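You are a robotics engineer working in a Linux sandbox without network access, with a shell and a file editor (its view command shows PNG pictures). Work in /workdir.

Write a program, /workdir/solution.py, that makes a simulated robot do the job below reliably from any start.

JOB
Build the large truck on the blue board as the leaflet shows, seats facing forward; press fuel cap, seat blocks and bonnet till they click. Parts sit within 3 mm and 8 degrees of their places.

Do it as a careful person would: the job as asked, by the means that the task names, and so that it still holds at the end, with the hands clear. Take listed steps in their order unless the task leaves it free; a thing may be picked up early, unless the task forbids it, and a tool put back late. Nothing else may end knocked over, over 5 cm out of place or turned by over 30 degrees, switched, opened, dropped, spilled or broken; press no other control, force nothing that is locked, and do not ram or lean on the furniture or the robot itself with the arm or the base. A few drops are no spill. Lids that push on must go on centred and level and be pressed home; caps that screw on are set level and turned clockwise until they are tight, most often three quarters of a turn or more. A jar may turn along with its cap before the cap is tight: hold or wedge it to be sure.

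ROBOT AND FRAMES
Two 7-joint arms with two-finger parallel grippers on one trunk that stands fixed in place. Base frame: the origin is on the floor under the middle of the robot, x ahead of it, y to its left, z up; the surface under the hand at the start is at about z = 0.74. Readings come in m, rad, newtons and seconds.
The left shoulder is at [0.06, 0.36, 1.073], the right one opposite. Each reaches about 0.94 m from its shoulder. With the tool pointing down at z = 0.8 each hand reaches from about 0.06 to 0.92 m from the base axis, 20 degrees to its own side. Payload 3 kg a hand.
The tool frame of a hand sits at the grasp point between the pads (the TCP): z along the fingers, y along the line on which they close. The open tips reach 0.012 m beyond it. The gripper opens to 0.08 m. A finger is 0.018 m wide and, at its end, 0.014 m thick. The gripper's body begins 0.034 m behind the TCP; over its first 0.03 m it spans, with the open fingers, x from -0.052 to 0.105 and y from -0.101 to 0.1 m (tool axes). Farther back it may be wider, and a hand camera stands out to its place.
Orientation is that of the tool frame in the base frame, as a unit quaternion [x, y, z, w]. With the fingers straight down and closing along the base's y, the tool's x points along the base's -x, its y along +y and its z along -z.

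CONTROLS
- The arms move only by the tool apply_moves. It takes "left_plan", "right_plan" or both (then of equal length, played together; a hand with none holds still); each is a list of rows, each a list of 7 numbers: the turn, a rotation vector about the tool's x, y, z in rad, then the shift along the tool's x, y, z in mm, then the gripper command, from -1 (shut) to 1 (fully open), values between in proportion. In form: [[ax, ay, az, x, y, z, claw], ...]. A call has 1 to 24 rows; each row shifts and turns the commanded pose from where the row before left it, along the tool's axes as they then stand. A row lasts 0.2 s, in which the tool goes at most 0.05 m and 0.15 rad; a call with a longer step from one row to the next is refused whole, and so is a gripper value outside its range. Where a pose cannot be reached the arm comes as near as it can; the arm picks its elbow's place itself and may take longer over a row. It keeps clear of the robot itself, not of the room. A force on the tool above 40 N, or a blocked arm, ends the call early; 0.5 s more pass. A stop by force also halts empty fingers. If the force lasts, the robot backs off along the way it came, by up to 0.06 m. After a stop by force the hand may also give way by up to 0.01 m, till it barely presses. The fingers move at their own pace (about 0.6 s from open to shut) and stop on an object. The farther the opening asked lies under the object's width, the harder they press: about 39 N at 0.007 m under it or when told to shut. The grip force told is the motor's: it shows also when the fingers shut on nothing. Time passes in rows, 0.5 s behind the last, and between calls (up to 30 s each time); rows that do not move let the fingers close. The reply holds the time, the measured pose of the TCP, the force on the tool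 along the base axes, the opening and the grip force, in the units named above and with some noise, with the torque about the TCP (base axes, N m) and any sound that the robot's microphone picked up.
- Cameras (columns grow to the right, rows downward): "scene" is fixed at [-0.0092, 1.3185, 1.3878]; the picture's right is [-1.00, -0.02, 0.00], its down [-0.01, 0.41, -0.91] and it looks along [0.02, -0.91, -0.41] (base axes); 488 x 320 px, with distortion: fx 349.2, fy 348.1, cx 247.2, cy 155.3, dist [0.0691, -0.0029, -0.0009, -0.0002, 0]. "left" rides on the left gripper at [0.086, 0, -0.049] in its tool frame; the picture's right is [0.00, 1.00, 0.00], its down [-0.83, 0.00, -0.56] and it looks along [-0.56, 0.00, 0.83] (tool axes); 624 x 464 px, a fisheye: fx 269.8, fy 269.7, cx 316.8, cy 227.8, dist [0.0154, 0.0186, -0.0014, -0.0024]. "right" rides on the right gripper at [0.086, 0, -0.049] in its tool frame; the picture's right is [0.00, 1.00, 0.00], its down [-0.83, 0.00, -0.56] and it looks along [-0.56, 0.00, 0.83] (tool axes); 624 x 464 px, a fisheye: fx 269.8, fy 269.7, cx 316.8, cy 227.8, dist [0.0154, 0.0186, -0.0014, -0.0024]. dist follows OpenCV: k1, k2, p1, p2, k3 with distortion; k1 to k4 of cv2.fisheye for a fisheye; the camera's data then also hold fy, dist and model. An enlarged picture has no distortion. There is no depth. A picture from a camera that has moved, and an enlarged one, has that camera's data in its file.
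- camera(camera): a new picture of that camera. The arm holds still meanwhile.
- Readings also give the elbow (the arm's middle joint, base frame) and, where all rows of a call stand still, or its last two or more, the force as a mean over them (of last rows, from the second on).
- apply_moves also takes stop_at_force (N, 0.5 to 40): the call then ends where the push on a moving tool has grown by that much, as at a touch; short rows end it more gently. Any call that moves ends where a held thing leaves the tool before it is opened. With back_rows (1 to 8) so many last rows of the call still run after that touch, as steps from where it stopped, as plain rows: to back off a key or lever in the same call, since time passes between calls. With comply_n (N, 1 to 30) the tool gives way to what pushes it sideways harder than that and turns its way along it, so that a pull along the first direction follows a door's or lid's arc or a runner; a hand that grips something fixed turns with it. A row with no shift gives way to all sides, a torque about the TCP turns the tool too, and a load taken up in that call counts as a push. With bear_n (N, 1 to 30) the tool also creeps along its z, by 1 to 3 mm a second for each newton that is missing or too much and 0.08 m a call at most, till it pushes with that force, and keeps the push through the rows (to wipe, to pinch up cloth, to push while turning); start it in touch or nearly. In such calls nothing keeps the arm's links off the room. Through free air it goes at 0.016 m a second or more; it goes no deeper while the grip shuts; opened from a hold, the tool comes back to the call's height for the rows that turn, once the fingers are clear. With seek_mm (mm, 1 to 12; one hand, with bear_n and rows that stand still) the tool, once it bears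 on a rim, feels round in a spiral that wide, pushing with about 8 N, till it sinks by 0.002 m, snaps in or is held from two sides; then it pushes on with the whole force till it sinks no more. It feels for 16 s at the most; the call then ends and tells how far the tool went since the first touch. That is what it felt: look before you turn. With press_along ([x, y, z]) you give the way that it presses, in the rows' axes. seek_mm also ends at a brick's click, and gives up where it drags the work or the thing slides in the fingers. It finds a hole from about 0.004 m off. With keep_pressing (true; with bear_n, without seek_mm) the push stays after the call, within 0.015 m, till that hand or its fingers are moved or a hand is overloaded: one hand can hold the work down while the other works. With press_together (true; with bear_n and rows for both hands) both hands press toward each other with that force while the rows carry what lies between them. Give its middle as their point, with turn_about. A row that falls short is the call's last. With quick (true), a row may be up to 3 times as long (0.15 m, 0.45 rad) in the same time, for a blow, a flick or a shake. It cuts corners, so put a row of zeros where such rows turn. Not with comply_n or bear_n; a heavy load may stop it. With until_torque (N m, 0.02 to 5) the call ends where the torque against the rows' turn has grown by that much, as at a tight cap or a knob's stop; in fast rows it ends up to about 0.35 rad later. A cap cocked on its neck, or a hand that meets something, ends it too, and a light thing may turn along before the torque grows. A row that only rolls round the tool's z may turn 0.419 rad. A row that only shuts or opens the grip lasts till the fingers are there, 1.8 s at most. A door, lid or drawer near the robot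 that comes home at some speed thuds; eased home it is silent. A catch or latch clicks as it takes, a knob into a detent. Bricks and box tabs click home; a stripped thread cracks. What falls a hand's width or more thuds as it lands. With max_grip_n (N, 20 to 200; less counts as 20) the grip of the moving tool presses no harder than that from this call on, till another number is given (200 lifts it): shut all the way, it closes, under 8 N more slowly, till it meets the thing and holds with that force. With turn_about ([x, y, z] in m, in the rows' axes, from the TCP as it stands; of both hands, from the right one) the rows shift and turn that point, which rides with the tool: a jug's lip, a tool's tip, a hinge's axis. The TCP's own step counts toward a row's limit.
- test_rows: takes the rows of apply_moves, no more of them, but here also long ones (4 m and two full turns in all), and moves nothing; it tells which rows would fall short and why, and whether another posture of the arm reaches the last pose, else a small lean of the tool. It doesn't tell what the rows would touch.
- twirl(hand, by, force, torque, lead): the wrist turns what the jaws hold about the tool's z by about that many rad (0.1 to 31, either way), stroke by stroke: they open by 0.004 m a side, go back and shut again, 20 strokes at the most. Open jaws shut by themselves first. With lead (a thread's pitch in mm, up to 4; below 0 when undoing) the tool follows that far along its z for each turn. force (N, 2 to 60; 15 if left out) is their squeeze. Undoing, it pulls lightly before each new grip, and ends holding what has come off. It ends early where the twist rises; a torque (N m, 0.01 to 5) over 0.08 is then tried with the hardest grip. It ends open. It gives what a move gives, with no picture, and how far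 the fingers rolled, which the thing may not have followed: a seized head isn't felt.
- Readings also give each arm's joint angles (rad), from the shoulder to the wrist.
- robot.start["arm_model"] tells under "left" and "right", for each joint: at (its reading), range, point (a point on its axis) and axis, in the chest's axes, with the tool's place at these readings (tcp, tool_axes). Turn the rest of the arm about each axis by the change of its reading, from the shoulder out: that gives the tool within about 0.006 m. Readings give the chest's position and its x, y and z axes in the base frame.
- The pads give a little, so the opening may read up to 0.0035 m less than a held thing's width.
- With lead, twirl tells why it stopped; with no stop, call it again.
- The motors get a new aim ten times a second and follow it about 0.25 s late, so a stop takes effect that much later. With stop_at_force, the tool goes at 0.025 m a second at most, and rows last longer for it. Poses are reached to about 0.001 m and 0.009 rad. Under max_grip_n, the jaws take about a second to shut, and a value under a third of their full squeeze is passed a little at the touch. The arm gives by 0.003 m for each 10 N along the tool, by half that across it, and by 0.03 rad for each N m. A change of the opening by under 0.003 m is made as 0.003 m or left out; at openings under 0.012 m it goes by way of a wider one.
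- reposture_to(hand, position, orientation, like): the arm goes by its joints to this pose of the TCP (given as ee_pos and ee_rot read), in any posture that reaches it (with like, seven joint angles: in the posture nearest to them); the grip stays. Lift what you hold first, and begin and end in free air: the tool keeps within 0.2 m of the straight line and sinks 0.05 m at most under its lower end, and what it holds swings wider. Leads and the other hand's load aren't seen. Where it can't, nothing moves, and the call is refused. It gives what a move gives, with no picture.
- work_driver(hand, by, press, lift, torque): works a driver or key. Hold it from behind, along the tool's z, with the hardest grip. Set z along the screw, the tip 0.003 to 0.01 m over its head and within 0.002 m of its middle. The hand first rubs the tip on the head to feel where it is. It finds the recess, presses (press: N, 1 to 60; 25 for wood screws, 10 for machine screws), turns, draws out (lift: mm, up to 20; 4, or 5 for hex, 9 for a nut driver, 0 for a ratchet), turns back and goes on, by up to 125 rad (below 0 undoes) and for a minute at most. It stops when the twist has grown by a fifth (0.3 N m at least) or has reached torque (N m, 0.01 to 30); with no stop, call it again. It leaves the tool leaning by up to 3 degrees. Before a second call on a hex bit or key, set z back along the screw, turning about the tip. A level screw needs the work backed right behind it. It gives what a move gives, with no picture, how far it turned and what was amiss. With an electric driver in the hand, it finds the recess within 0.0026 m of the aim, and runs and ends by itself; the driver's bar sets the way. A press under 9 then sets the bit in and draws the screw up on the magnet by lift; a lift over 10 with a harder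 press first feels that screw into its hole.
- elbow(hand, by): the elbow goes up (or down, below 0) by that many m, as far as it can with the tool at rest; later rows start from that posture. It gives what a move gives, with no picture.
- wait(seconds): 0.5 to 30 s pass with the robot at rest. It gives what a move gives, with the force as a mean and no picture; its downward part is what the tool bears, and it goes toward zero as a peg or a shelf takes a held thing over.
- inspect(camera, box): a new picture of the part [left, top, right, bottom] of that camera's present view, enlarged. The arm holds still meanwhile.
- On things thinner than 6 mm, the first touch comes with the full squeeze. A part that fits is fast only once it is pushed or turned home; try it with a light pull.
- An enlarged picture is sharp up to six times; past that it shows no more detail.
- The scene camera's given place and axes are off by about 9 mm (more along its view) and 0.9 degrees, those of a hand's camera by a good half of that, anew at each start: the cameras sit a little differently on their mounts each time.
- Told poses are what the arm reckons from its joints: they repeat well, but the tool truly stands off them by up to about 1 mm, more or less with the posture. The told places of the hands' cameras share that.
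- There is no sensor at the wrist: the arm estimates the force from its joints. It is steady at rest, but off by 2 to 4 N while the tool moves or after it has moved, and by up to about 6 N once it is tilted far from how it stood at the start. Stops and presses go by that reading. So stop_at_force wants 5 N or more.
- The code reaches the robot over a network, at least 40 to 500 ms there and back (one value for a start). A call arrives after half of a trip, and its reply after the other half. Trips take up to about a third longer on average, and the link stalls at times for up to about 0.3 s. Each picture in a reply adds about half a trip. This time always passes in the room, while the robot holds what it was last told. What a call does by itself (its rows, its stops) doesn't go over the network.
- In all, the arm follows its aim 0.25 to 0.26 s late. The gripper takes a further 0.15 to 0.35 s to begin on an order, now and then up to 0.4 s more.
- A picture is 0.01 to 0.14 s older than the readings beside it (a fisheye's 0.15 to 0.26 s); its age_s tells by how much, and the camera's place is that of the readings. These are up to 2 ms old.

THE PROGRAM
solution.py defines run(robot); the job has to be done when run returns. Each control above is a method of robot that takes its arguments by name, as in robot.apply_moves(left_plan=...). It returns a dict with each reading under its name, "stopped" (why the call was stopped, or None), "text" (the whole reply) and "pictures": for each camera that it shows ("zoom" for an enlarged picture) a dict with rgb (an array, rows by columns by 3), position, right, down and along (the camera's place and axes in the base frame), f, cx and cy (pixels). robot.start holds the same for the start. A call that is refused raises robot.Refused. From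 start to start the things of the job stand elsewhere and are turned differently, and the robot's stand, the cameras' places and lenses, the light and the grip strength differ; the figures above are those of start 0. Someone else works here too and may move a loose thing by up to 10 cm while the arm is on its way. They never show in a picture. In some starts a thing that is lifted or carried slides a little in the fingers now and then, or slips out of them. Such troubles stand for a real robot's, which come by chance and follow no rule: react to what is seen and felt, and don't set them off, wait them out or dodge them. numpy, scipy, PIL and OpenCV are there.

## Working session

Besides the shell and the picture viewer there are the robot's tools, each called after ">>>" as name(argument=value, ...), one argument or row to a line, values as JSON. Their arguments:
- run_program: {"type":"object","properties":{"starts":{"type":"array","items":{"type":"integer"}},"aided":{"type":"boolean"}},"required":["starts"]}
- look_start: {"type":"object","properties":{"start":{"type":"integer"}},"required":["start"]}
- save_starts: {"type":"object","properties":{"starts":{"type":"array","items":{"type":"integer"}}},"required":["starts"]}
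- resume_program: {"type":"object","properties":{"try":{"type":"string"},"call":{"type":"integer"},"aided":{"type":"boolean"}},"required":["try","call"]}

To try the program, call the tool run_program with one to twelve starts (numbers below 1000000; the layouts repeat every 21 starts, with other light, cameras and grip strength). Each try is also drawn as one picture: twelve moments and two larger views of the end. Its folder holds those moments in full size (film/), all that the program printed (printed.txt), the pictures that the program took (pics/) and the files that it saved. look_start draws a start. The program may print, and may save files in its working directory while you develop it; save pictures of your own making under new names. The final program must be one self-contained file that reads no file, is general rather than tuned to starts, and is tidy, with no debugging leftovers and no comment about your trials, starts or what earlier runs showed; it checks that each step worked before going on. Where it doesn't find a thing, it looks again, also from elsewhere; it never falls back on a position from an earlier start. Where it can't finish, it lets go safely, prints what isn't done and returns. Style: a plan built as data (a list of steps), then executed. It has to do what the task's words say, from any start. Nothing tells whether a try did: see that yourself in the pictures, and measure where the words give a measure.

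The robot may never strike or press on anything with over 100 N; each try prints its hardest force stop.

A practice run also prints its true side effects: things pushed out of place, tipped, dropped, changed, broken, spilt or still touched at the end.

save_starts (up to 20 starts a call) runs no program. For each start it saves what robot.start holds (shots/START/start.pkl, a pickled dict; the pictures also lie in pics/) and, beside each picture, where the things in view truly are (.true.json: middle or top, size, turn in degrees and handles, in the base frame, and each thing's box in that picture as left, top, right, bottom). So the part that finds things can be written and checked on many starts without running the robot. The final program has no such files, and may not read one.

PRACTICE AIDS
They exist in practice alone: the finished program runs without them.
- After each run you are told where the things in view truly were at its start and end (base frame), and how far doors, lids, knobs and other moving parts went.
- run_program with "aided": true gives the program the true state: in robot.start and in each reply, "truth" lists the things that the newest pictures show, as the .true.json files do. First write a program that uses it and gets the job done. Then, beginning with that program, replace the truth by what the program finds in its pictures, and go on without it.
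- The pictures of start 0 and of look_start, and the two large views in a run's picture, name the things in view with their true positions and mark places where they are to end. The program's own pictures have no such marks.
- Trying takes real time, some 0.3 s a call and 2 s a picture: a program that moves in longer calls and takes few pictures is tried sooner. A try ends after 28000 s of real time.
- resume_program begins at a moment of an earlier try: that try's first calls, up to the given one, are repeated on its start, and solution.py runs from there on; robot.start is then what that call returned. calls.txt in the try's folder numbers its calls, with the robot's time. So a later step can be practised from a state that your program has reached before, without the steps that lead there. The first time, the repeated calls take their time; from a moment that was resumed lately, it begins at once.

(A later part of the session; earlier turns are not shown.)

```bash
cd /workdir && cat src/e_scene.py src/f_setup.py
```

```text
# ---------------------------------------------------------------- what is where, and moving through it

class Relief:
    """A height map of the scene, kept with several safety margins."""
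    MARGINS = np.array([0, 1, 2, 4, 8, 20])
    SIZE = np.array([900, 1400])

    def __init__(self, site, rasters):
        self.first = np.round(site[:2, 3] / MM).astype(int) - [400, 700]
        self.table = site[2, 3] + TABLE_LEVEL * MM
        self.heights = np.full(self.SIZE, self.table, np.float32)
        for _, top, first in rasters:
            start = first - self.first
            low, high = np.clip(start, 0, self.SIZE), np.clip(start + top.shape, 0, self.SIZE)
            if (high > low).all():
                window = self.heights[low[0]:high[0], low[1]:high[1]]
                np.maximum(window, top[low[0] - start[0]:high[0] - start[0], low[1] - start[1]:high[1] - start[1]], window)
        kernels = [cv2.getStructuringElement(form, (3, 3)) for form in (cv2.MORPH_CROSS, cv2.MORPH_RECT)]
        grown, self.levels = self.heights, []
        for margin in range(1, self.MARGINS[-1] + 1):
            grown = cv2.dilate(grown, kernels[margin % 2])
            if margin in self.MARGINS:
                self.levels.append((grown + 0.8 * margin * MM).ravel())

    def cells(self, points):
        x, y = (np.clip((points[..., k] / MM + 0.5).astype(int) - self.first[k] - (points[..., k] < 0), 0, self.SIZE[k] - 1)
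                for k in (0, 1))
        return x * self.SIZE[1] + y

    def height(self, points):
        return self.heights.ravel()[self.cells(points)]

    def shows(self, points, eyes):
        """Which of the points can be seen from each eye."""
        rays = points[:, None] + np.linspace(0.03, 0.6, 30)[:, None] * (eyes[:, None, None] - points[:, None])
        return (self.height(rays) < rays[..., 2]).all(-1)

    def room(self, points):
        """The margin in millimetres that each set of points keeps."""
        cells = self.cells(points)
        return self.MARGINS[sum((level[cells] <= points[..., 2]).all(-1).astype(int) for level in self.levels)]


@dataclass(eq=False)
class Part:
    kind: str
    pose: np.ndarray = None
    last_seen: np.ndarray = None
    built: bool = False
    failures: int = 0

    @property
    def shape(self):
        return SHAPES[self.kind]

    @property
    def centre(self):
        return moved(self.pose, self.shape.centre)

    def lose(self, point):
        self.pose, self.last_seen, self.built = None, point, False


class Scene:
    """The fixed things, the parts and the arms. A part has no pose while it is held or lost."""
    BALL = LINK_RADIUS * np.vstack([np.eye(3), -np.eye(3), unit(np.array(list(itertools.product(SIDES, SIDES, [-1.0]))))])

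    def __init__(self, robot):
        readings, sounds = dict(robot.start), []
        self.arms = left, right = [Arm(robot, hand, readings, sounds) for hand in ("left", "right")]
        left.other, right.other = right, left
        self.site = self.truck = self.leaflet = self.current = None
        self.parts = [Part(kind) for kind, count in COUNTS.items() for _ in range(count)]
        self.rasters = {}

    def loose_things(self, without=None):
        """The parts that lie or are held somewhere known, as (shape, pose) pairs."""
        lying = [(part.shape, part.pose) for part in self.parts if part.pose is not None and part is not without]
        return lying + [(arm.load.shape, arm.load_pose) for arm in self.arms if arm.load not in (None, without)]

    def lost(self):
        return [part for part in self.parts if part.pose is None and all(part is not arm.load for arm in self.arms)]

    def free_arms(self):
        return [arm for arm in self.arms if not arm.load]

    def obstacles(self, without=None):
        return [(TRUCK, self.truck), (STANDS, self.site), *self.loose_things(without)]

    def is_on_table(self, points):
        """Whether a part could lie at level positions: not beyond the table's edge or the leaflet's foot."""
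        points = np.concatenate([points[..., :2], np.full_like(points[..., :1], self.site[2, 3])], -1)
        possible = moved(inverse(self.site), points)[..., 1] > TABLE_EDGE * MM - 0.01
        return possible if self.leaflet is None else possible & (LEAFLET.distance(moved(inverse(self.leaflet), points)) > 0)

    def relief(self, *without):
        things = {TRUCK: self.truck, STANDS: self.site, BOARD: self.site}
        things.update({LEAFLET_ZONE: self.site} if self.leaflet is None else {LEAFLET: self.leaflet})
        things.update({part: part.pose for part in self.parts if part.pose is not None and part not in without})
        for thing, pose in things.items():
            shape = thing.shape if isinstance(thing, Part) else thing
            if thing not in self.rasters or norm(moved(pose - self.rasters[thing][0], shape.corners)).max() > 0.3 * MM:
                self.rasters[thing] = pose, shape.raster(pose)
        return Relief(self.site, [self.rasters[thing][1] for thing in things])

    def move_truck(self, pose):
        for part in self.parts:
            if part.built:
                part.pose = pose @ inverse(self.truck) @ part.pose
        self.truck = pose

    @staticmethod
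    def hand_points(arm, opening=None):
        """Points on the hand and on what it holds, in the tool's frame."""
        fingers = [moved(pose, FINGER_POINTS) for pose in finger_poses(arm.opening if opening is None else opening)]
        load = [moved(arm.hold, arm.load.shape.hull_points)] if arm.load else []
        return np.vstack([PALM_POINTS, *fingers, *load])

    def gap_to_other(self, arm, poses, joints):
        """How near the arm comes to the other one at each pose."""
        other = arm.other
        links, other_links = arm.links(joints), other.links()[0]
        points, other_points = moved(poses, self.hand_points(arm)[::5]), moved(other.pose, self.hand_points(other)[::5])
        gaps = [norm(links[:, :, None] - other_links).min((1, 2)) - 2 * LINK_RADIUS,
                norm(links[:, :, None] - other_points).min((1, 2)) - LINK_RADIUS,
                norm(points[:, :, None] - other_links).min((1, 2)) - LINK_RADIUS]
        bodies = other.bodies() + ([(other.load.shape, other.load_pose)] if other.load else [])
        return np.min(gaps + [shape.distance(moved(inverse(pose), points)).min(1) for shape, pose in bodies], 0)

    def arm_is_clear(self, arm, joints, relief):
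        return relief.room((arm.links(joints)[:, :, None] + self.BALL).reshape(len(joints), -1, 3)) >= 20

    def route(self, arm, goal, gap):
        """Poses that lead up and across to a place over the goal, as low as is safe; None if there are none."""
        start, points, relief = arm.pose, self.hand_points(arm), self.relief()
        for lift, inward in itertools.product(np.arange(0, 0.32, 0.025), (0, 0.12, -0.12)):
            level = min(start[2, 3], goal[2, 3]) + lift
            first, last = (shifted(pose, max(0, level - pose[2, 3]) * UP) for pose in (start, goal))
            across = arm.line(first, last)
            if inward:
                middle = shifted(across[len(across) // 2], (-inward, 0, 0))
                across = arm.line(first, middle) + arm.line(middle, last)
            checked = np.array([pose for a, b in zip([first, *across], across) for pose in [a, *arm.line(a, b, 15 * MM)]])
            if relief.room(moved(checked, points)).min() < 20:
                continue
            rise = arm.line(start, first, 30 * MM) + [first] if first[2, 3] > start[2, 3] + MM else []
            poses = np.array(rise + across + arm.line(last, goal, 25 * MM))
            joints, awkward = arm.solve(poses)
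            if np.isfinite(awkward).all() and self.arm_is_clear(arm, joints, relief).all():
                if (self.gap_to_other(arm, poses, joints)[len(rise):] > gap).all():
                    return rise + across + [last]
        return None

    def sink(self, arm, start, goal):
        """Comes down to a goal from over it, by feel once it is near anything."""
        poses = np.array([start, *arm.line(start, goal, 5 * MM)])
        near = poses[self.relief().room(moved(poses, self.hand_points(arm))) >= 20].reshape(-1, 4, 4)[-1:]
        for pose in near:
            stopped = not arm.is_at(pose, 2 * MM) and arm.follow([start, *arm.line(start, pose, 20 * MM), pose])
            if stopped:
                return stopped
        return not arm.is_at(goal, 2 * MM) and arm.feel(goal, step=5 * MM)

    def go(self, arm, goal, gap):
        """Takes the tool to a pose in free air if there is a way; tells whether it got there."""
        poses = self.route(arm, goal, gap)
        if poses is None:
            return False
        stopped = arm.follow(poses)
        if not stopped and arm.is_at(poses[-1], 12 * MM):
            sag = arm.links(arm.solve(poses[-1][None])[0])[0, 0, 2] - arm.links()[0, 0, 2]
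            if sag > 0.06:
                arm.call("elbow", hand=arm.hand, by=float(sag))
            stopped = self.sink(arm, poses[-1], goal)
        if stopped:
            raise Trouble(f"the {arm.hand} hand was stopped: {stopped}")
        return arm.is_at(goal, 4 * MM)

    def travel(self, arm, goal, gap=25 * MM):
        """Takes the tool to a pose; the arm is unwound and the other one makes way if that is needed."""
        arrived, may_unwind, may_clear = self.go(arm, goal, gap), True, not arm.other.load
        while True:
            if may_unwind and arm.is_wound_up():
                may_unwind = False
                self.unwind(arm)
            elif arrived:
                return
            elif may_clear:
                may_clear = False
                self.park(arm.other)
            else:
                arm.misses.append(goal)
                raise Trouble(f"the {arm.hand} hand has no clear way")
            arrived = self.go(arm, goal, gap)

    def park(self, arm):
        home = frame((0.42, 0.7 * arm.side, self.site[2, 3] + 0.32), pointing(30 * arm.side))
        if not arm.is_at(home, 0.02) and not self.go(arm, home, 5 * MM):
            raise Trouble(f"the {arm.hand} hand cannot get out of the way")

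    def unwind(self, arm):
        """Brings the arm back into its usual posture, well away from everything."""
        log("unwind", arm.hand, arm.reading("joint angles"))  #dev
        self.park(arm)
        arm.call("reposture_to", hand=arm.hand, position=arm.reading("ee_pos").tolist(),
                 orientation=arm.reading("ee_rot").tolist(), like=arm.solve(arm.told[None])[0][0].tolist())
        log("unwound", arm.hand, arm.reading("joint angles"))  #dev

    def rise_clear(self, arm):
        """Takes the tool straight up until it is well clear of everything."""
        points = np.vstack([self.hand_points(arm), self.hand_points(arm, FULL_OPENING)])
        poses = shifted(arm.pose, np.arange(0, 0.2, 0.005)[:, None] * UP)
        goal = poses[np.argmax(self.relief().room(moved(poses, points)) >= 20)]
        if goal[2, 3] > arm.pose[2, 3] + MM:
            arm.glide(goal, settle=0)

    def look(self, arm, target, radius):
        """A view round a point from where the arm is, set right by the fixed things in it."""
        camera = arm.pose @ arm.mount
        across = unit(np.cross(target - camera[:3, 3], camera[:3, :2].T))
        view = arm.picture(target + radius * np.vstack([across, -across]))
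        told = view.pose
        truck = locate(view, self.site, self.truck, self.loose_things(), arm.told[:3, 3])
        if truck.count > 60:
            self.move_truck(truck.pose)
        arm.error = view.pose @ inverse(told)
        view.blockers = arm.blockers()
        log("look", arm.hand, truck.score, truck.count, truck.tries, difference(arm.pose, arm.told) * 1e3, (difference(self.truck, self.site) * 1e3)[[0, 1, 5]]); save_view(view, scene=self)  #dev
        return view

    def vantage(self, arms, target, distance, rate):
        """The arm and pose that look at a point best; rate gives the cost of each place for the camera."""
        slants = [(0, 0)] + [(slant, azimuth) for slant in (15, 30, 45, 56, 66) for azimuth in range(0, 360, 30)]
        eyes = target + distance * np.array([at(yaw=azimuth, pitch=slant)[:3, 2] for slant, azimuth in slants])
        rotations = np.array([pointing(yaw, pitch) for yaw in range(0, 360, 30) for pitch in (-35, -15, 0, 20)])
        rated, relief, choices = np.repeat(rate(eyes), len(rotations)), self.relief(), []
        for arm in arms:
            poses = arm.camera_at(eyes[:, None], rotations).reshape(-1, 4, 4)
            sight = unit((inverse(poses @ arm.mount) @ np.r_[target, 1])[:, :3])
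            off_centre = np.hypot(sight[:, 0] / 0.55, (sight[:, 1] + 0.22) / 0.36)
            turn = np.abs(arm.unwound(poses)[1] - arm.unwound(arm.pose)[1])
            cost = rated + 0.5 * off_centre ** 2 + 0.25 * turn + 2 * norm(poses[:, :3, 3] - arm.pose[:3, 3])
            cost += 10 * max(0, -arm.side * target[1])
            index = np.flatnonzero((off_centre < 1) & (sight[:, 2] > 0) & np.isfinite(cost))
            index = index[relief.room(moved(poses[index], self.hand_points(arm)[::3])) >= 20]
            index = index[np.argsort(cost[index])[:250]]
            if len(index):
                joints, awkward = arm.solve(poses[index])
                gap = self.gap_to_other(arm, poses[index], joints)
                usable = self.arm_is_clear(arm, joints, relief) & ((gap > 40 * MM) | (arm.other.load is None))
                cost = np.where(usable, cost[index] + awkward + (gap < 40 * MM), np.inf)
                choices.append((cost.min(), arm, poses[index[cost.argmin()]]))
        cost, arm, pose = min(choices, key=lambda choice: choice[0], default=(np.inf, None, None))
        if not np.isfinite(cost):
            raise Trouble("no camera gets a view of the place")
        return arm, pose

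    def view_of(self, target, distance, radius, rate=None):
        """Goes to a good place for a camera, by default straight overhead, and takes a view."""
        arm, pose = self.vantage(self.free_arms(), target, distance,
                                 rate or (lambda eyes: 30 * (1 - unit(eyes - target)[:, 2])))
        self.travel(arm, pose)
        return self.look(arm, target, radius)


# ---------------------------------------------------------------- finding the board and trimming the cameras

NOMINAL_BOARD_HEIGHT = 0.745


def board_rim(margin):
    """Points all round the board, a margin in millimetres outside its edge, in the truck's frame."""
    (x0, x1), (y0, y1) = BOARD_X, BOARD_Y
    points = [(x, y, 0) for x in np.linspace(x0 + 15, x1 - 15, 40) for y in (y0 - margin, y1 + margin)]
    points += [(x, y, 0) for y in np.linspace(y0 + 15, y1 - 15, 30) for x in (x0 - margin, x1 + margin)]
    return np.array(points) * MM


def find_board(scene):
    """Finds the site roughly, as the place where the blue ends all round."""
    for reach, height in ((0.42, 1.12), (0.34, 1.2), (0.5, 1.2)):
        for arm in scene.arms:
            goal = frame((reach, 0.27 * arm.side, height), pointing(0, 15))
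            arm.follow(arm.line(arm.pose, shifted(arm.pose, 0.03 * UP)) + arm.line(shifted(arm.pose, 0.03 * UP), goal) + [goal] * 2)
        pictures = [arm.robot.camera(camera=arm.hand)["pictures"][arm.hand] for arm in scene.arms]

        def contrast(sites, margin):
            total = 0
            for arm, picture in zip(scene.arms, pictures):
                colour = cv2.GaussianBlur(np.log(picture["rgb"].astype(np.float32) + 10), (0, 0), 1)
                blue = np.clip((colour[..., 2] - colour[..., 0] - 0.1) / 0.35, 0, 1)
                inner, outer = (cv2.remap(blue, arm.fisheye(moved(sites, board_rim(m)), camera_pose(picture)).astype(np.float32),
                                          None, cv2.INTER_LINEAR) for m in (-margin, margin))
                total = total + (inner * (1 - outer)).mean(1) / 2
            return total

        site = at(550, 0, NOMINAL_BOARD_HEIGHT / MM, yaw=-90)
        for step, count in ((12, 27), (2, 10)):
            grid = np.arange(-count, count + 1) * step * MM
            sites = shifted(site, np.array([(x, y, 0) for x in grid for y in grid]))
            scores = contrast(sites, max(step, 6))
            site = sites[scores.argmax()]
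        if scores.max() > 0.15:
            return site
    raise Trouble("the blue board was not found")


def lock_on(view, site):
    """Registers a view of the truck whose pose may be a centimetre or two off; returns how well it fits."""
    start, results = view.pose, [(0.0, view.pose)]
    for shift in likely_shifts(view, site, [], 18 * MM):
        view.pose = shifted(start, -shift)
        results.append((register(view, site, site, [], 5 * MM, (0.01, 0.02), view.eye).score, view.pose))
    score, view.pose = max(results, key=lambda result: result[0])
    return score


def wood_colour(view, site):
    """The colour that the truck's top has in a view, without its brightness."""
    points = moved(site, TRUCK.skin[(TRUCK.skin_normals[:, 2] > 0.99) & (TRUCK.skin[:, 2] > 60 * MM)])
    colour = np.median(view.read(view.project(points[view.sees(points, [])])[0][None])[0], 0)
    return colour - colour.mean()


def calibrate(scene):
    """Looks at the truck from several sides to learn the site and how the cameras sit on the hands."""
    scene.site = scene.truck = find_board(scene)
    sightings, centre = [], moved(scene.site, np.array([0, 0, 0.04]))
    for number, arm in enumerate(scene.arms):
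        scene.park(arm.other)
        colours = []
        for yaw, pitch in ((20, -15), (-30, 25), (-100, -15), (-165, 15), (-120, 5), (-60, 0), (0, 0)):
            rotation = pointing(yaw * arm.side, pitch)
            pose = arm.camera_at(centre - 0.27 * rotation @ unit(np.array([-0.42, 0, 1])), rotation)
            if len(colours) >= 4 or arm.solve(pose[None])[1][0] > 2.5:
                continue
            try:
                scene.travel(arm, pose)
            except Trouble:
                continue
            view = arm.picture(moved(scene.site, TRUCK.corners))
            told = view.pose
            if lock_on(view, scene.site) > 0.2:
                sightings.append((number, told, view.pose))
                colours.append(wood_colour(view, scene.site))
        if len(colours) < 2:
            raise Trouble(f"the {arm.hand} camera does not make out the truck")
        arm.white = np.median(colours, 0)

    def corrections(values):
        mounts = [nudge(values[k:k + 6], np.zeros(3)) for k in (0, 6)]
        return mounts, nudge(np.r_[values[12:15], 0, 0, values[15]], centre)

    def misfit(values):
        mounts, site = corrections(values)
        misses = [difference(site @ seen, told @ mounts[number]) for number, told, seen in sightings]
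        return np.r_[np.ravel(misses / np.repeat([0.7 * MM, 0.002], 3)), values[:12] / np.tile(np.repeat([5 * MM, 0.01], 3), 2)]

    mounts, site = corrections(least_squares(misfit, np.zeros(16), loss="soft_l1").x)
    scene.site = scene.truck = site @ scene.site
    for arm, mount in zip(scene.arms, mounts):
        arm.mount_error = mount
```

```bash
cd /workdir && cat src/g_search.py src/h_grasps.py
```

```text
# ---------------------------------------------------------------- finding the parts

CELL, LEVEL, DIRECTIONS = 2 * MM, 5 * MM, 12
FAIR_FIT = 0.2


def overhead(view, image, low, size, level):
    """An image of a view, of any scale, as it lies on a level plane; rows run along x."""
    scale = image.shape[1] / view.size[0]
    middle = (view.middle + 0.5) * scale - 0.5
    lens = np.array([[view.focal * scale, 0, middle[0]], [0, view.focal * scale, middle[1]], [0, 0, 1]])
    plane = np.c_[[0, CELL, 0], [CELL, 0, 0], np.r_[low, level] - view.eye]
    return cv2.warpPerspective(image, lens @ view.pose[:3, :3].T @ plane, tuple(size[::-1].tolist()),
                               flags=cv2.WARP_INVERSE_MAP | cv2.INTER_LINEAR)


def edge_images(view, colour, known, floor):
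    """Small images of the edges that no known thing explains, one for each level direction in which
    the colour lies beside the edge, and last an image of how much each pixel counts."""
    scale = min(1.0, (view.eye[2] - floor) / view.focal / (0.7 * MM))
    image, likeness = (cv2.resize(whole, None, fx=scale, fy=scale, interpolation=cv2.INTER_AREA)
                       for whole in (view.image, view.likeness(colour)))
    down, right = np.gradient(image, axis=(0, 1))
    xx, xy, yy = (right * right).sum(-1), (right * down).sum(-1), (down * down).sum(-1)
    angle, strength = np.arctan2(2 * xy, xx - yy) / 2, np.sqrt(np.hypot(2 * xy, xx - yy))
    strength = np.maximum(0, strength - 0.5 * view.noise)
    strength = strength / (strength + view.noise)
    for shape, pose in known:
        index = visible_edges(view, shape, pose, [])
        reach = shape.tangents[index] * (6 if shape is BOARD else 1.5) * MM
        ends = np.stack([view.project(moved(pose, shape.points[index] + side * reach))[0] for side in SIDES], 1)
        cv2.polylines(strength, list((ends * scale).round().astype(np.int32)), False, 0, 3)
    pixels = np.stack(np.meshgrid(*map(np.arange, strength.shape[::-1])), -1).astype(np.float32)
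    across = np.stack([np.cos(angle), np.sin(angle)], -1)
    flat = (pixels / scale - view.middle) / view.focal
    heading = unit((np.dstack([across, -(flat * across).sum(-1)]) @ view.pose[:3, :3].T)[..., :2]).astype(np.float32)
    beside = [strength * view.read(pixels + 2.5 * side * across, likeness) for side in SIDES]
    turns = np.arange(DIRECTIONS) * 2 * np.pi / DIRECTIONS
    cosines = heading @ np.float32([np.cos(turns), np.sin(turns)])
    edges = np.where(cosines > 0, beside[0][..., None], beside[1][..., None]) * (cosines ** 2) ** 2
    edges = cv2.dilate(edges, np.ones((3, 3), np.uint8))[1::2, 1::2]
    weight = (view.rays(pixels[1::2, 1::2] / scale)[..., 2:] ** 12).astype(np.float32)
    return np.dstack([edges * weight, weight])


def evidence(views, colour, known, low, size, floor, levels):
    """For each level, cell and direction: how well the views agree on an edge there."""
    total = np.zeros((levels, *size, DIRECTIONS + 1), np.float32)
    for view in views:
        footprint = np.argwhere(overhead(view, np.ones(view.size[::-1], np.uint8), low, size, floor))
        if len(footprint):
            first, last = footprint.min(0), footprint.max(0) + 1
            images = edge_images(view, colour, known, floor)
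            for level in range(levels):
                total[level, first[0]:last[0], first[1]:last[1]] += overhead(
                    view, images, low + first * CELL, last - first, floor + level * LEVEL)
    return (255 * total[..., :-1] / (total[..., -1:] + 0.02)).astype(np.uint8)


@functools.lru_cache(None)
def templates(kind, toppled):
    """The rotations that a part may rest in, the height of its centre in each, and for each some edge
    samples as (level, x cell, y cell, direction) about that centre."""
    shape, ups = SHAPES[kind], [UP]
    if toppled:
        count = 150 if kind == "seat" else 60
        heights, turns = 1 - (2 * np.arange(count) + 1) / count, np.arange(count) * 2.39996
        spread = np.c_[np.sqrt(1 - heights ** 2)[:, None] * np.c_[np.cos(turns), np.sin(turns)], heights]
        ups = [*np.eye(3), *-np.eye(3), *spread]
    yaws = int(2 * np.pi * shape.radius / ((7 if toppled else 3) * MM))
    spins = turn_matrix(np.arange(yaws)[:, None] * 2 * np.pi / yaws * UP)
    rotations, centre_heights, samples = [], [], []
    for up in ups:
        rest = Rotation.align_vectors([UP], [up])[0].as_matrix()
        index = shape.edges_facing(shape.centre + up)
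        index = index[np.abs(shape.tangents[index] @ up) < 0.75]
        if len(index) < 10:
            continue
        lengths = 1 + (np.minimum(shape.side_a[index] @ up, shape.side_b[index] @ up) < 0.05)
        index = np.repeat(index, lengths)
        index = index[np.linspace(0, len(index) - 1, 48).astype(int)]
        points, across = (shape.points[index] - shape.centre) @ rest.T, np.cross(shape.tangents[index] @ rest.T, UP)
        outward = (shape.side_a + shape.side_b)[index] @ rest.T + shape.drawn[index, None] * -points
        across *= np.where((across * outward).sum(1) > 0, -1, 1)[:, None]
        height = -((shape.corners - shape.centre) @ up).min()
        points, across = points @ np.swapaxes(spins, 1, 2), across @ np.swapaxes(spins, 1, 2)
        direction = np.round(np.arctan2(across[..., 1], across[..., 0]) / (2 * np.pi) * DIRECTIONS) % DIRECTIONS
        samples.append(np.dstack([(points[..., 2] + height) / LEVEL, points[..., :2] / CELL, direction]))
        rotations.append(spins @ rest)
        centre_heights.append(np.full(yaws, height))
    return np.vstack(rotations), np.concatenate(centre_heights), np.vstack(samples).round().astype(int)


def guesses(scene, views, kind, area, toppled, on_things):
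    """The poses within an area, given by two corners, at which a part's edges fit the views best."""
    shape, floor = SHAPES[kind], scene.site[2, 3] + TABLE_LEVEL * MM
    rotations, heights, samples = templates(kind, toppled)
    border = np.abs(samples[..., 1:3]).max()
    low, size = area[0] - border * CELL, np.ceil((area[1] - area[0]) / CELL).astype(int) + 2 * border
    grid = low + np.moveaxis(np.indices(size), 0, -1) * CELL
    ground = scene.relief().height(grid)
    ground = np.round((np.minimum(ground, np.inf if on_things else scene.site[2, 3]) - floor) / LEVEL).clip(0, 24).astype(np.uint8)
    grounds = [ground, *(change(ground, np.ones((15, 15), np.uint8)) for change in (cv2.erode, cv2.dilate))]
    known = [(BOARD, scene.site), *scene.obstacles()]
    volume = evidence(views, shape.colour, known, low, size, floor, int(ground.max()) + samples[..., 0].max() + 1)

    busy = cv2.blur(volume[np.median(samples[..., 0]).astype(int) + 1].max(-1).astype(np.float32), (2 * border, 2 * border))
    allowed = np.zeros(size, bool)
    allowed[border:-border, border:-border] = scene.is_on_table(grid)[border:-border, border:-border]
    cells = np.flatnonzero(allowed)
    cells = cells[np.argsort(-busy.ravel()[cells])[:int(1.5e8 / samples[..., 0].size)]]
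    places = np.unique(np.concatenate([cells + ground.size * level.ravel()[cells].astype(int) for level in grounds]))
    offsets = (samples @ np.array(volume.strides)).astype(np.int32)
    volume, starts = volume.ravel(), (places * DIRECTIONS).astype(np.int32)
    scores = np.array([volume[row[:, None] + starts].sum(0, dtype=np.uint16) for row in offsets])
    best_places = scores.argmax(1)
    pairs = [*zip(range(len(scores)), best_places), *zip(scores.argmax(0), range(len(places)))]
    found = []
    for turn, place in sorted(pairs, key=lambda pair: -int(scores[pair]))[:3000]:
        level, x, y = np.unravel_index(places[place], (99, *size))
        centre = np.r_[grid[x, y], floor + level * LEVEL + heights[turn]]
        pose = frame(centre - rotations[turn] @ shape.centre, rotations[turn])
        if all(apart(kind, pose, other) > 6 * MM for other in found):
            found.append(pose)
            if len(found) == (16 if toppled else 5):
                break
    return found


def overlap(scene, shape, pose, without=None):
    """The share of a shape that would lie well inside other things."""
    points = moved(pose, shape.hull_points)
    inside = [other.distance(moved(inverse(place), points)) < -2 * MM
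              for other, place in [(BOARD, scene.site), *scene.obstacles(without)]]
    return np.any(inside, 0).mean()


def best_fit(scene, views, part, starts, reach=4 * MM):
    """Fits a part from several first guesses and keeps the best result that is possible."""
    shape, obstacles, fits = part.shape, scene.obstacles(part), [Fit(None, 0.0, 0)]
    twins = [other.pose for other in scene.parts if other.kind == part.kind and other is not part and other.pose is not None]
    for start in starts:
        centre = moved(start, shape.centre)
        near = sorted((view for view in views if view.holds(view.project(centre)[0], -40)), key=lambda view: norm(view.eye - centre))
        result = fit(near[:3], shape, start, obstacles, reach, slack=(0.004, 0.2))
        result.score *= min(1.0, result.count / (0.25 * len(shape.points))) * max(0, 1 - 5 * overlap(scene, shape, result.pose, part))
        if all(apart(part.kind, result.pose, twin) > 8 * MM for twin in twins):
            fits.append(result)
    return max(fits, key=lambda result: result.score)


def find_leaflet(scene, views):
    """The pose of the leaflet's lower edge, where pale paper meets the table; None if it does not show."""
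    floor = scene.site[2, 3] + TABLE_LEVEL * MM
    low, size = scene.site[:2, 3] + [0.0, -0.8], np.array([250, 800])
    pale = sum(overhead(view, view.likeness("grey") * (view.image[..., 1] > 4.3), low, size, floor) for view in views)
    seen = sum(overhead(view, np.ones(view.size[::-1], np.float32), low, size, floor) for view in views)
    pale = pale / np.maximum(seen, 1)
    poses = scene.site @ shifted(np.array([at(yaw=yaw) for yaw in range(-24, 25, 2)])[:, None],
                                 np.array([(x, y, TABLE_LEVEL) for x in range(-400, 401, 10) for y in range(135, 340, 3)]) * MM)
    poses = poses.reshape(-1, 4, 4)

    def paleness(xs, y):
        cells = ((moved(poses, np.array([(x, y, 0) for x in xs]) * MM)[..., :2] - low) / CELL + 0.5).astype(int).clip(0, size - 1)
        return pale[cells[..., 0], cells[..., 1]].mean(1)

    along = range(-200, 201, 25)
    scores = paleness(along, 3) - paleness(along, -5) - 0.2 * paleness((-240, -220, 220, 240), 3)
    log("leaflet", scores.max(), rep(inverse(scene.site) @ poses[scores.argmax()]))  #dev
    return poses[scores.argmax()] if scores.max() > 0.4 else None


def identify(scene, views, area, thorough):
    """Looks in the views for every lost part; when thorough, also toppled and on top of other things."""
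    for part in scene.lost():
        if part.kind in STAND_POSES and not thorough:
            starts = [scene.site @ pose for pose in STAND_POSES[part.kind]]
        else:
            starts = guesses(scene, views, part.kind, area, thorough or part.kind == "seat", thorough)
        result = best_fit(scene, views, part, starts)
        log("identify", part.kind, thorough, result.score, result.pose is not None and rep(inverse(scene.site) @ result.pose))  #dev
        if result.score > FAIR_FIT:
            part.pose = result.pose


def views_from_above(scene, targets, distance):
    views = []
    for target in targets:
        try:
            views.append(scene.view_of(target, distance, 0.6 * distance))
        except Trouble as trouble:
            log("no view", trouble)  #dev
            continue
    return views


def survey(scene):
    """Searches the whole working area, and again from other places while a part is missing."""
    corners = moved(scene.site, np.array([(-540, TABLE_EDGE - 15, 0), (540, 260, 0)]) * MM)[:, :2]
    area, views = (corners.min(0), corners.max(0)), []
    for xs, ys in ((range(-420, 421, 168), (-150, 100)), (range(336, -337, -168), (-190, -25, 150))):
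        spots = [(x, y, 0) for turn, x in enumerate(xs) for y in ys[::(-1) ** turn]]
        views += views_from_above(scene, moved(scene.site, np.array(spots) * MM), 0.28)
        if scene.leaflet is None:
            scene.leaflet = find_leaflet(scene, views)
        identify(scene, views, area, thorough=False)
        if not scene.lost():
            return
    identify(scene, views, area, thorough=True)


def search_near(scene, point):
    """Searches round the place where a part was last known, and then everywhere."""
    point = np.r_[point[:2], scene.site[2, 3]]
    views = views_from_above(scene, point + np.array([(1, 1, 0), (1, -1, 0), (-1, -1, 0), (-1, 1, 0)]) * 0.055, 0.25)
    for thorough in (False, True):
        identify(scene, views, (point[:2] - 0.14, point[:2] + 0.14), thorough)
    if scene.lost():
        survey(scene)


def close_look(scene, part, unlike=UP):
    """A near view of a part, from a direction unlike a given one."""
    relief, points = scene.relief(part), moved(part.pose, part.shape.hull_points[::4]) + MM * UP

    def rate(eyes):
        sight = unit(eyes - part.centre)
        return 5 * (1 - relief.shows(points, eyes).mean(1)) + 8 * np.maximum(0, sight @ unlike - 0.5) + 6 * (sight[:, 2] - 0.85) ** 2

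    return scene.view_of(part.centre, 0.13 + part.shape.radius, 0.06 + 0.5 * part.shape.radius, rate)


# ---------------------------------------------------------------- choosing a grasp

ROUND_KINDS = ("fuel cap", "spare tyre", "roof")
APPROACH_GAP, RELEASE_GAP, NARROWEST = 7 * MM, 4 * MM, 14 * MM
STANDOFF, MOST_LEAN = 35 * MM, np.radians(70)
TOOL_AXES = [np.array([(-side, 0, 0), (0, 0, 1), (0, side, 0)]) for side in SIDES]


def pinches(shape, view):
    """Grasps that come in along the y of a frame and close along its z, as (point, width, cost)."""
    under, top, first = shape.raster(inverse(view))
    middle = round(moved(inverse(view), shape.centre)[0] / MM) - first[0]
    for x in range(middle % 4, len(top), 4):
        strip, pad = slice(max(0, x - 10), x + 11), slice(max(0, x - 8), x + 9)
        start = np.isfinite(top[strip]).any(0).argmax()
        for tip in start + np.array([4, 6, 8, 10, 13, 16, 20, 25]):
            low, high = under[strip, :tip + 1].min(), top[strip, :tip + 1].max()
            touch = np.argwhere((under[pad, :tip] < low + 0.35 * MM) & (top[pad, :tip] > high - 0.35 * MM))
            touch = touch[touch[:, 1] > tip - 21] + [pad.start, 0]
            if len(touch) >= 12 and high - low < FULL_OPENING - APPROACH_GAP:
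                contact = moved(view, np.r_[(touch.mean(0) + first) * MM, (low + high) / 2])
                cost = (4 / norm(touch.std(0))) ** 2 + ((touch[:, 0].mean() - x) / 6) ** 2 + (5 / (tip - touch[:, 1].min())) ** 2
                cost += (norm((contact - shape.centre)[:2]) / (16 * MM)) ** 2
                yield np.r_[(first + [x, tip]) * MM - [0, TIP], (low + high) / 2], high - low, cost


@functools.lru_cache(None)
def grasps(kind):
    """The tool's poses on a part that give a firm hold; for each the width held, a cost and the number of its rotation."""
    shape, found = SHAPES[kind], []
    axes = [at(yaw=yaw, roll=90) for yaw in range(0, 180, 15 if kind in ROUND_KINDS else 90)] + [at()]
    for number, view in enumerate(axis @ spin for axis in axes for spin in SPINS):
        for point, width, cost in pinches(shape, view):
            for flip, rotation in enumerate(TOOL_AXES):
                pose = view @ frame(point, rotation)
                if cost < 6 and PALM.distance(moved(inverse(pose), shape.hull_points)).min() > 5 * MM:
                    found.append((pose, width, cost, 2 * number + flip))
    return [np.array(column) for column in zip(*found)]


def stance_costs(relief, poses, openings):
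    """How much the tool leans and how tight it is for the hand to come and go; infinite where it cannot."""
    lean = np.arccos(np.clip(-poses[:, 2, 2], -1, 1))
    costs = np.where(lean < MOST_LEAN, (lean / 0.8) ** 2, np.inf)
    for chunk in np.array_split(np.flatnonzero(np.isfinite(costs)), 1 + len(poses) // 1000):
        fingers = np.hstack([moved(finger, FINGER_POINTS) for finger in finger_poses(np.maximum(openings[chunk], NARROWEST))])
        finger_room = np.min([relief.room(moved(backed(poses[chunk], way), fingers)) for way in (0, 0.012, 0.024)], 0)
        palm_room = np.min([relief.room(moved(backed(poses[chunk], way), PALM_POINTS)) for way in (0, STANDOFF)], 0)
        costs[chunk] += np.interp(finger_room, [1, 2, 4, 8], [2.0, 0.8, 0.2, 0], left=np.inf)
        costs[chunk] += np.interp(palm_room, [4, 8, 20], [2.5, 0.8, 0], left=np.inf)
    return costs


def reach_costs(scene, relief, arm, poses):
    """How awkward it is for an arm to work at poses and to draw back from them."""
    joints, awkward = arm.solve(np.vstack([poses, shifted(backed(poses, STANDOFF), 0.04 * UP)]))
    awkward[~scene.arm_is_clear(arm, joints, relief)] = np.inf
    return awkward.reshape(2, -1).max(0) + 4 * np.maximum(0, -arm.side * poses[:, 1, 3])


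def cheapest(costs, count, groups=None, each=1):
    """The numbers of the lowest finite costs, best first, with only so many from each group."""
    order = np.argsort(costs)[:np.isfinite(costs).sum()]
    if groups is not None:
        by_group = np.argsort(groups[order], kind="stable")
        members = groups[order][by_group]
        order = order[np.sort(by_group[np.arange(len(order)) - np.searchsorted(members, members) < each])]
    return order[:count]


@dataclass
class Grip:
    """An arm's hold on a part: the tool's pose in the part's frame, the width held and what a skew adds to it."""
    arm: Arm
    grasp: np.ndarray
    width: float
    extra: float = 0.0

    @property
    def gape(self):
        return max(NARROWEST, self.width + self.extra + APPROACH_GAP)


@dataclass
class Move:
    """A way to take a part to a target pose: in one grip, or in two with a pose where it changes hands."""
    part: Part
    target: np.ndarray
    cost: float
    grips: list
    meeting: np.ndarray = None


def direct_moves(scene, relief, part, pick_costs, targets):
    poses, widths, _, rotations = grasps(part.kind)
    usable = np.flatnonzero(np.isfinite(pick_costs))
    target, grasp = np.repeat(np.arange(len(targets)), len(usable)), np.tile(usable, len(targets))
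    costs = pick_costs[grasp] + stance_costs(relief, targets[target] @ poses[grasp], widths[grasp] + RELEASE_GAP)
    order = cheapest(costs, 300, 1000 * target + rotations[grasp])
    for arm in scene.arms if len(order) else ():
        total = costs[order] + sum(reach_costs(scene, relief, arm, ends @ poses[grasp[order]])
                                   for ends in (part.pose, targets[target[order]]))
        best = order[total.argmin()]
        yield Move(part, targets[target[best]], total.min(), [Grip(arm, poses[grasp[best]], widths[grasp[best]])])


def share_part(grip, poses, widths):
    """Which of some grasps leave room for a hand that has the part already, as one comes and the other goes."""
    fits = poses[:, :3, 2] @ grip.grasp[:3, 2] < 0.55
    fingers = np.hstack([moved(finger, FINGER_POINTS[::3]) for finger in finger_poses(widths + APPROACH_GAP / 2)])
    palms = np.broadcast_to(PALM_POINTS[::2], (len(poses), *PALM_POINTS[::2].shape))
    for going, coming in ((0, 0), (0, 0.02), (0.02, 0), (0, 0.05), (0.05, 0)):
        for points, margin in ((fingers, 3 * MM), (palms, 8 * MM)):
            for shape, pose in hand_bodies(backed(grip.grasp, going), grip.width + APPROACH_GAP / 2)[::-1]:
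                fits[fits] = shape.distance(moved(inverse(pose) @ backed(poses[fits], coming), points[fits])).min(1) > margin
    return fits


def meeting_pose(scene, relief, part, grips):
    """The best pose in the air for a part to change hands at, and its cost."""
    first, second = (grip.grasp[:3, 2] for grip in sorted(grips, key=lambda grip: grip.arm.side))
    level = Rotation.align_vectors([(0, 1, 0), -UP], [unit(first - second), unit(first + second + 1e-6)], [100, 1])[0]
    rotations = np.array([at(yaw=yaw, pitch=pitch)[:3, :3] for yaw in (-40, -20, 0, 20, 40)
                          for pitch in range(-90, 91, 30)]) @ level.as_matrix()
    centres = moved(scene.site, np.array([(x, y, z) for x, y in ((0, -110), (230, -30), (-200, -30), (0, 60)) for z in (150, 200)]) * MM)
    meetings = frame(centres[:, None] - rotations @ part.shape.centre, rotations).reshape(-1, 4, 4)
    costs = 8 * (meetings[:, 2, 3] - scene.site[2, 3]) + 2 * (relief.height(meetings[:, :3, 3]) > scene.site[2, 3] + 0.025)
    links = []
    for grip in grips:
        poses = meetings @ grip.grasp
        costs += np.where(relief.room(moved(poses, PALM_POINTS[::3])) < 20, np.inf, (1 + poses[:, 2, 2]) ** 2)
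        joints, awkward = grip.arm.solve(poses)
        costs += np.where(scene.arm_is_clear(grip.arm, joints, relief), awkward, np.inf)
        links.append(grip.arm.links(joints))
    costs[norm(links[0][:, :, None] - links[1][:, None]).min((1, 2)) < 2 * LINK_RADIUS + 0.05] = np.inf
    return meetings[costs.argmin()], costs.min()


def passing_moves(scene, relief, part, offers, target):
    """Moves that begin with one of some (cost, grip) offers of one arm and end in the other hand."""
    poses, widths, costs, rotations = grasps(part.kind)
    costs = costs + stance_costs(relief, target @ poses, widths + RELEASE_GAP)
    places, pairs = cheapest(costs, 200, rotations, 8), {}
    if not offers or not len(places):
        return
    taker = offers[0][1].arm.other
    costs = costs[places] + reach_costs(scene, relief, taker, target @ poses[places])
    for cost, grip in offers:
        fits = cost + costs < sorted([np.inf] * 6 + [total for total, _ in pairs.values()])[5]
        fits[fits] = share_part(grip, poses[places[fits]], widths[places[fits]])
        for k in cheapest(np.where(fits, costs, np.inf), 3, rotations[places]):
            turns = grip.grasp[:3, :3].tobytes(), rotations[places[k]]
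            if cost + costs[k] < pairs.get(turns, [np.inf])[0]:
                pairs[turns] = cost + costs[k], [grip, Grip(taker, poses[places[k]], widths[places[k]])]
    for total, grips in sorted(pairs.values(), key=lambda pair: pair[0])[:6]:
        meeting, cost = meeting_pose(scene, relief, part, grips)
        yield Move(part, target, total + cost, grips, meeting)


def best_of(moves):
    return min((move for move in moves if np.isfinite(move.cost)), key=lambda move: move.cost, default=None)


def best_move(scene, part, targets):
    """The best way to take a lying part to any of the target poses; None if there is none."""
    poses, widths, costs, rotations = grasps(part.kind)
    relief = scene.relief(part)
    costs = costs + stance_costs(relief, part.pose @ poses, widths + APPROACH_GAP)
    moves, picks = list(direct_moves(scene, relief, part, costs, targets)), cheapest(costs, 150, rotations, 8)
    if len(picks) and all(move.cost > 10 for move in moves):
        for arm in scene.arms:
            totals = costs[picks] + reach_costs(scene, relief, arm, part.pose @ poses[picks])
            offers = [(totals[k], Grip(arm, poses[picks[k]], widths[picks[k]])) for k in cheapest(totals, len(picks))]
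            moves += passing_moves(scene, relief, part, offers, targets[0])
    return best_of(moves)


def onward_move(scene, arm, targets):
    """The best way to go on with a part as it is held now; each failure speaks more for a new grip."""
    grip, relief = Grip(arm, inverse(arm.hold), arm.width), scene.relief()
    costs = stance_costs(relief, targets @ grip.grasp, np.full(len(targets), arm.width + RELEASE_GAP))
    costs += reach_costs(scene, relief, arm, targets @ grip.grasp) + 3 * arm.load.failures
    return best_of([Move(arm.load, targets[costs.argmin()], costs.min(), [grip]),
                    *passing_moves(scene, relief, arm.load, [(3, grip)], targets[0])])


def any_grip(scene, part, ignored=None):
    """The best grip for just lifting a part, with the fingers askew if there is no other room; None if there is none."""
    poses, widths, costs, rotations = grasps(part.kind)
    steep = cheapest(np.where((part.pose @ poses)[:, 2, 2] < -0.65, costs, np.inf), 1200, rotations, 60)
    reliefs, choices = (scene.relief(part, ignored), scene.relief(ignored)), [(np.inf, None)]
    for yaw, roll in sorted(itertools.product((0, -12, 12, -25, 25), (0, -8, 8, -16, 16)), key=norm):
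        skew, penalty, relief = at(yaw=yaw, roll=roll), norm((yaw, roll)) / 5, reliefs[bool(yaw or roll)]
        if penalty < min(cost for cost, _ in choices):
            extras = np.tan(np.radians([abs(yaw), abs(roll)])) @ [21 * MM, 26 * MM] + widths[steep] * (1 / skew[1, 1] - 1)
            openings, tools = widths[steep] + extras + APPROACH_GAP, part.pose @ poses[steep] @ skew
            totals = np.where(openings < FULL_OPENING, penalty + costs[steep] + stance_costs(relief, tools, openings), np.inf)
            best = cheapest(totals, 40, rotations[steep])
            for arm in scene.arms if len(best) else ():
                reached = totals[best] + reach_costs(scene, relief, arm, tools[best])
                k = best[reached.argmin()]
                choices.append((reached.min(), Grip(arm, poses[steep[k]] @ skew, widths[steep[k]], extras[k])))
    return min(choices, key=lambda choice: choice[0])[1]


def free_place(scene, arm):
    """A pose on the board, as far from everything as can be, to lay down what a hand holds; None if there is none."""
    relief, shape, floor = scene.relief(), arm.load.shape, scene.site[2, 3]
    spots = moved(scene.site, np.array([(x, y, 0) for x in range(-400, 401, 10) for y in range(-170, 101, 10)]) * MM)
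    low, tall = (cv2.distanceTransform((relief.heights < floor + level).astype(np.uint8), cv2.DIST_L2, 3).ravel()[relief.cells(spots)]
                 for level in (3 * MM, 50 * MM))
    spare = low - shape.radius / MM
    costs = np.where(spare > 0, 0.1 * np.maximum(0, 25 - spare) + 0.04 * np.maximum(0, 125 - tall), np.inf)
    best = cheapest(costs, 30, (spots[:, :2] // 0.04 @ [100, 1]).astype(int))
    if not len(best):
        return None
    spins = np.array(SPINS[::2])[:, :3, :3]
    rotations = np.vstack([spins @ arm.load_pose[:3, :3], spins @ DOWN @ arm.hold[:3, :3]])
    centres = spots[best, None] - ((shape.corners - shape.centre) @ rotations[:, 2].T).min(0)[:, None] * UP
    places = frame(centres - rotations @ shape.centre, rotations).reshape(-1, 4, 4)
    tools = shifted(places, 2 * MM * UP) @ inverse(arm.hold)
    costs = (costs[best, None] + np.repeat([0, 4], len(spins))).ravel() + reach_costs(scene, relief, arm, tools)
    costs += stance_costs(relief, tools, np.full(len(tools), arm.opening + 2 * APPROACH_GAP))
    return places[costs.argmin()] if np.isfinite(costs.min()) else None
```

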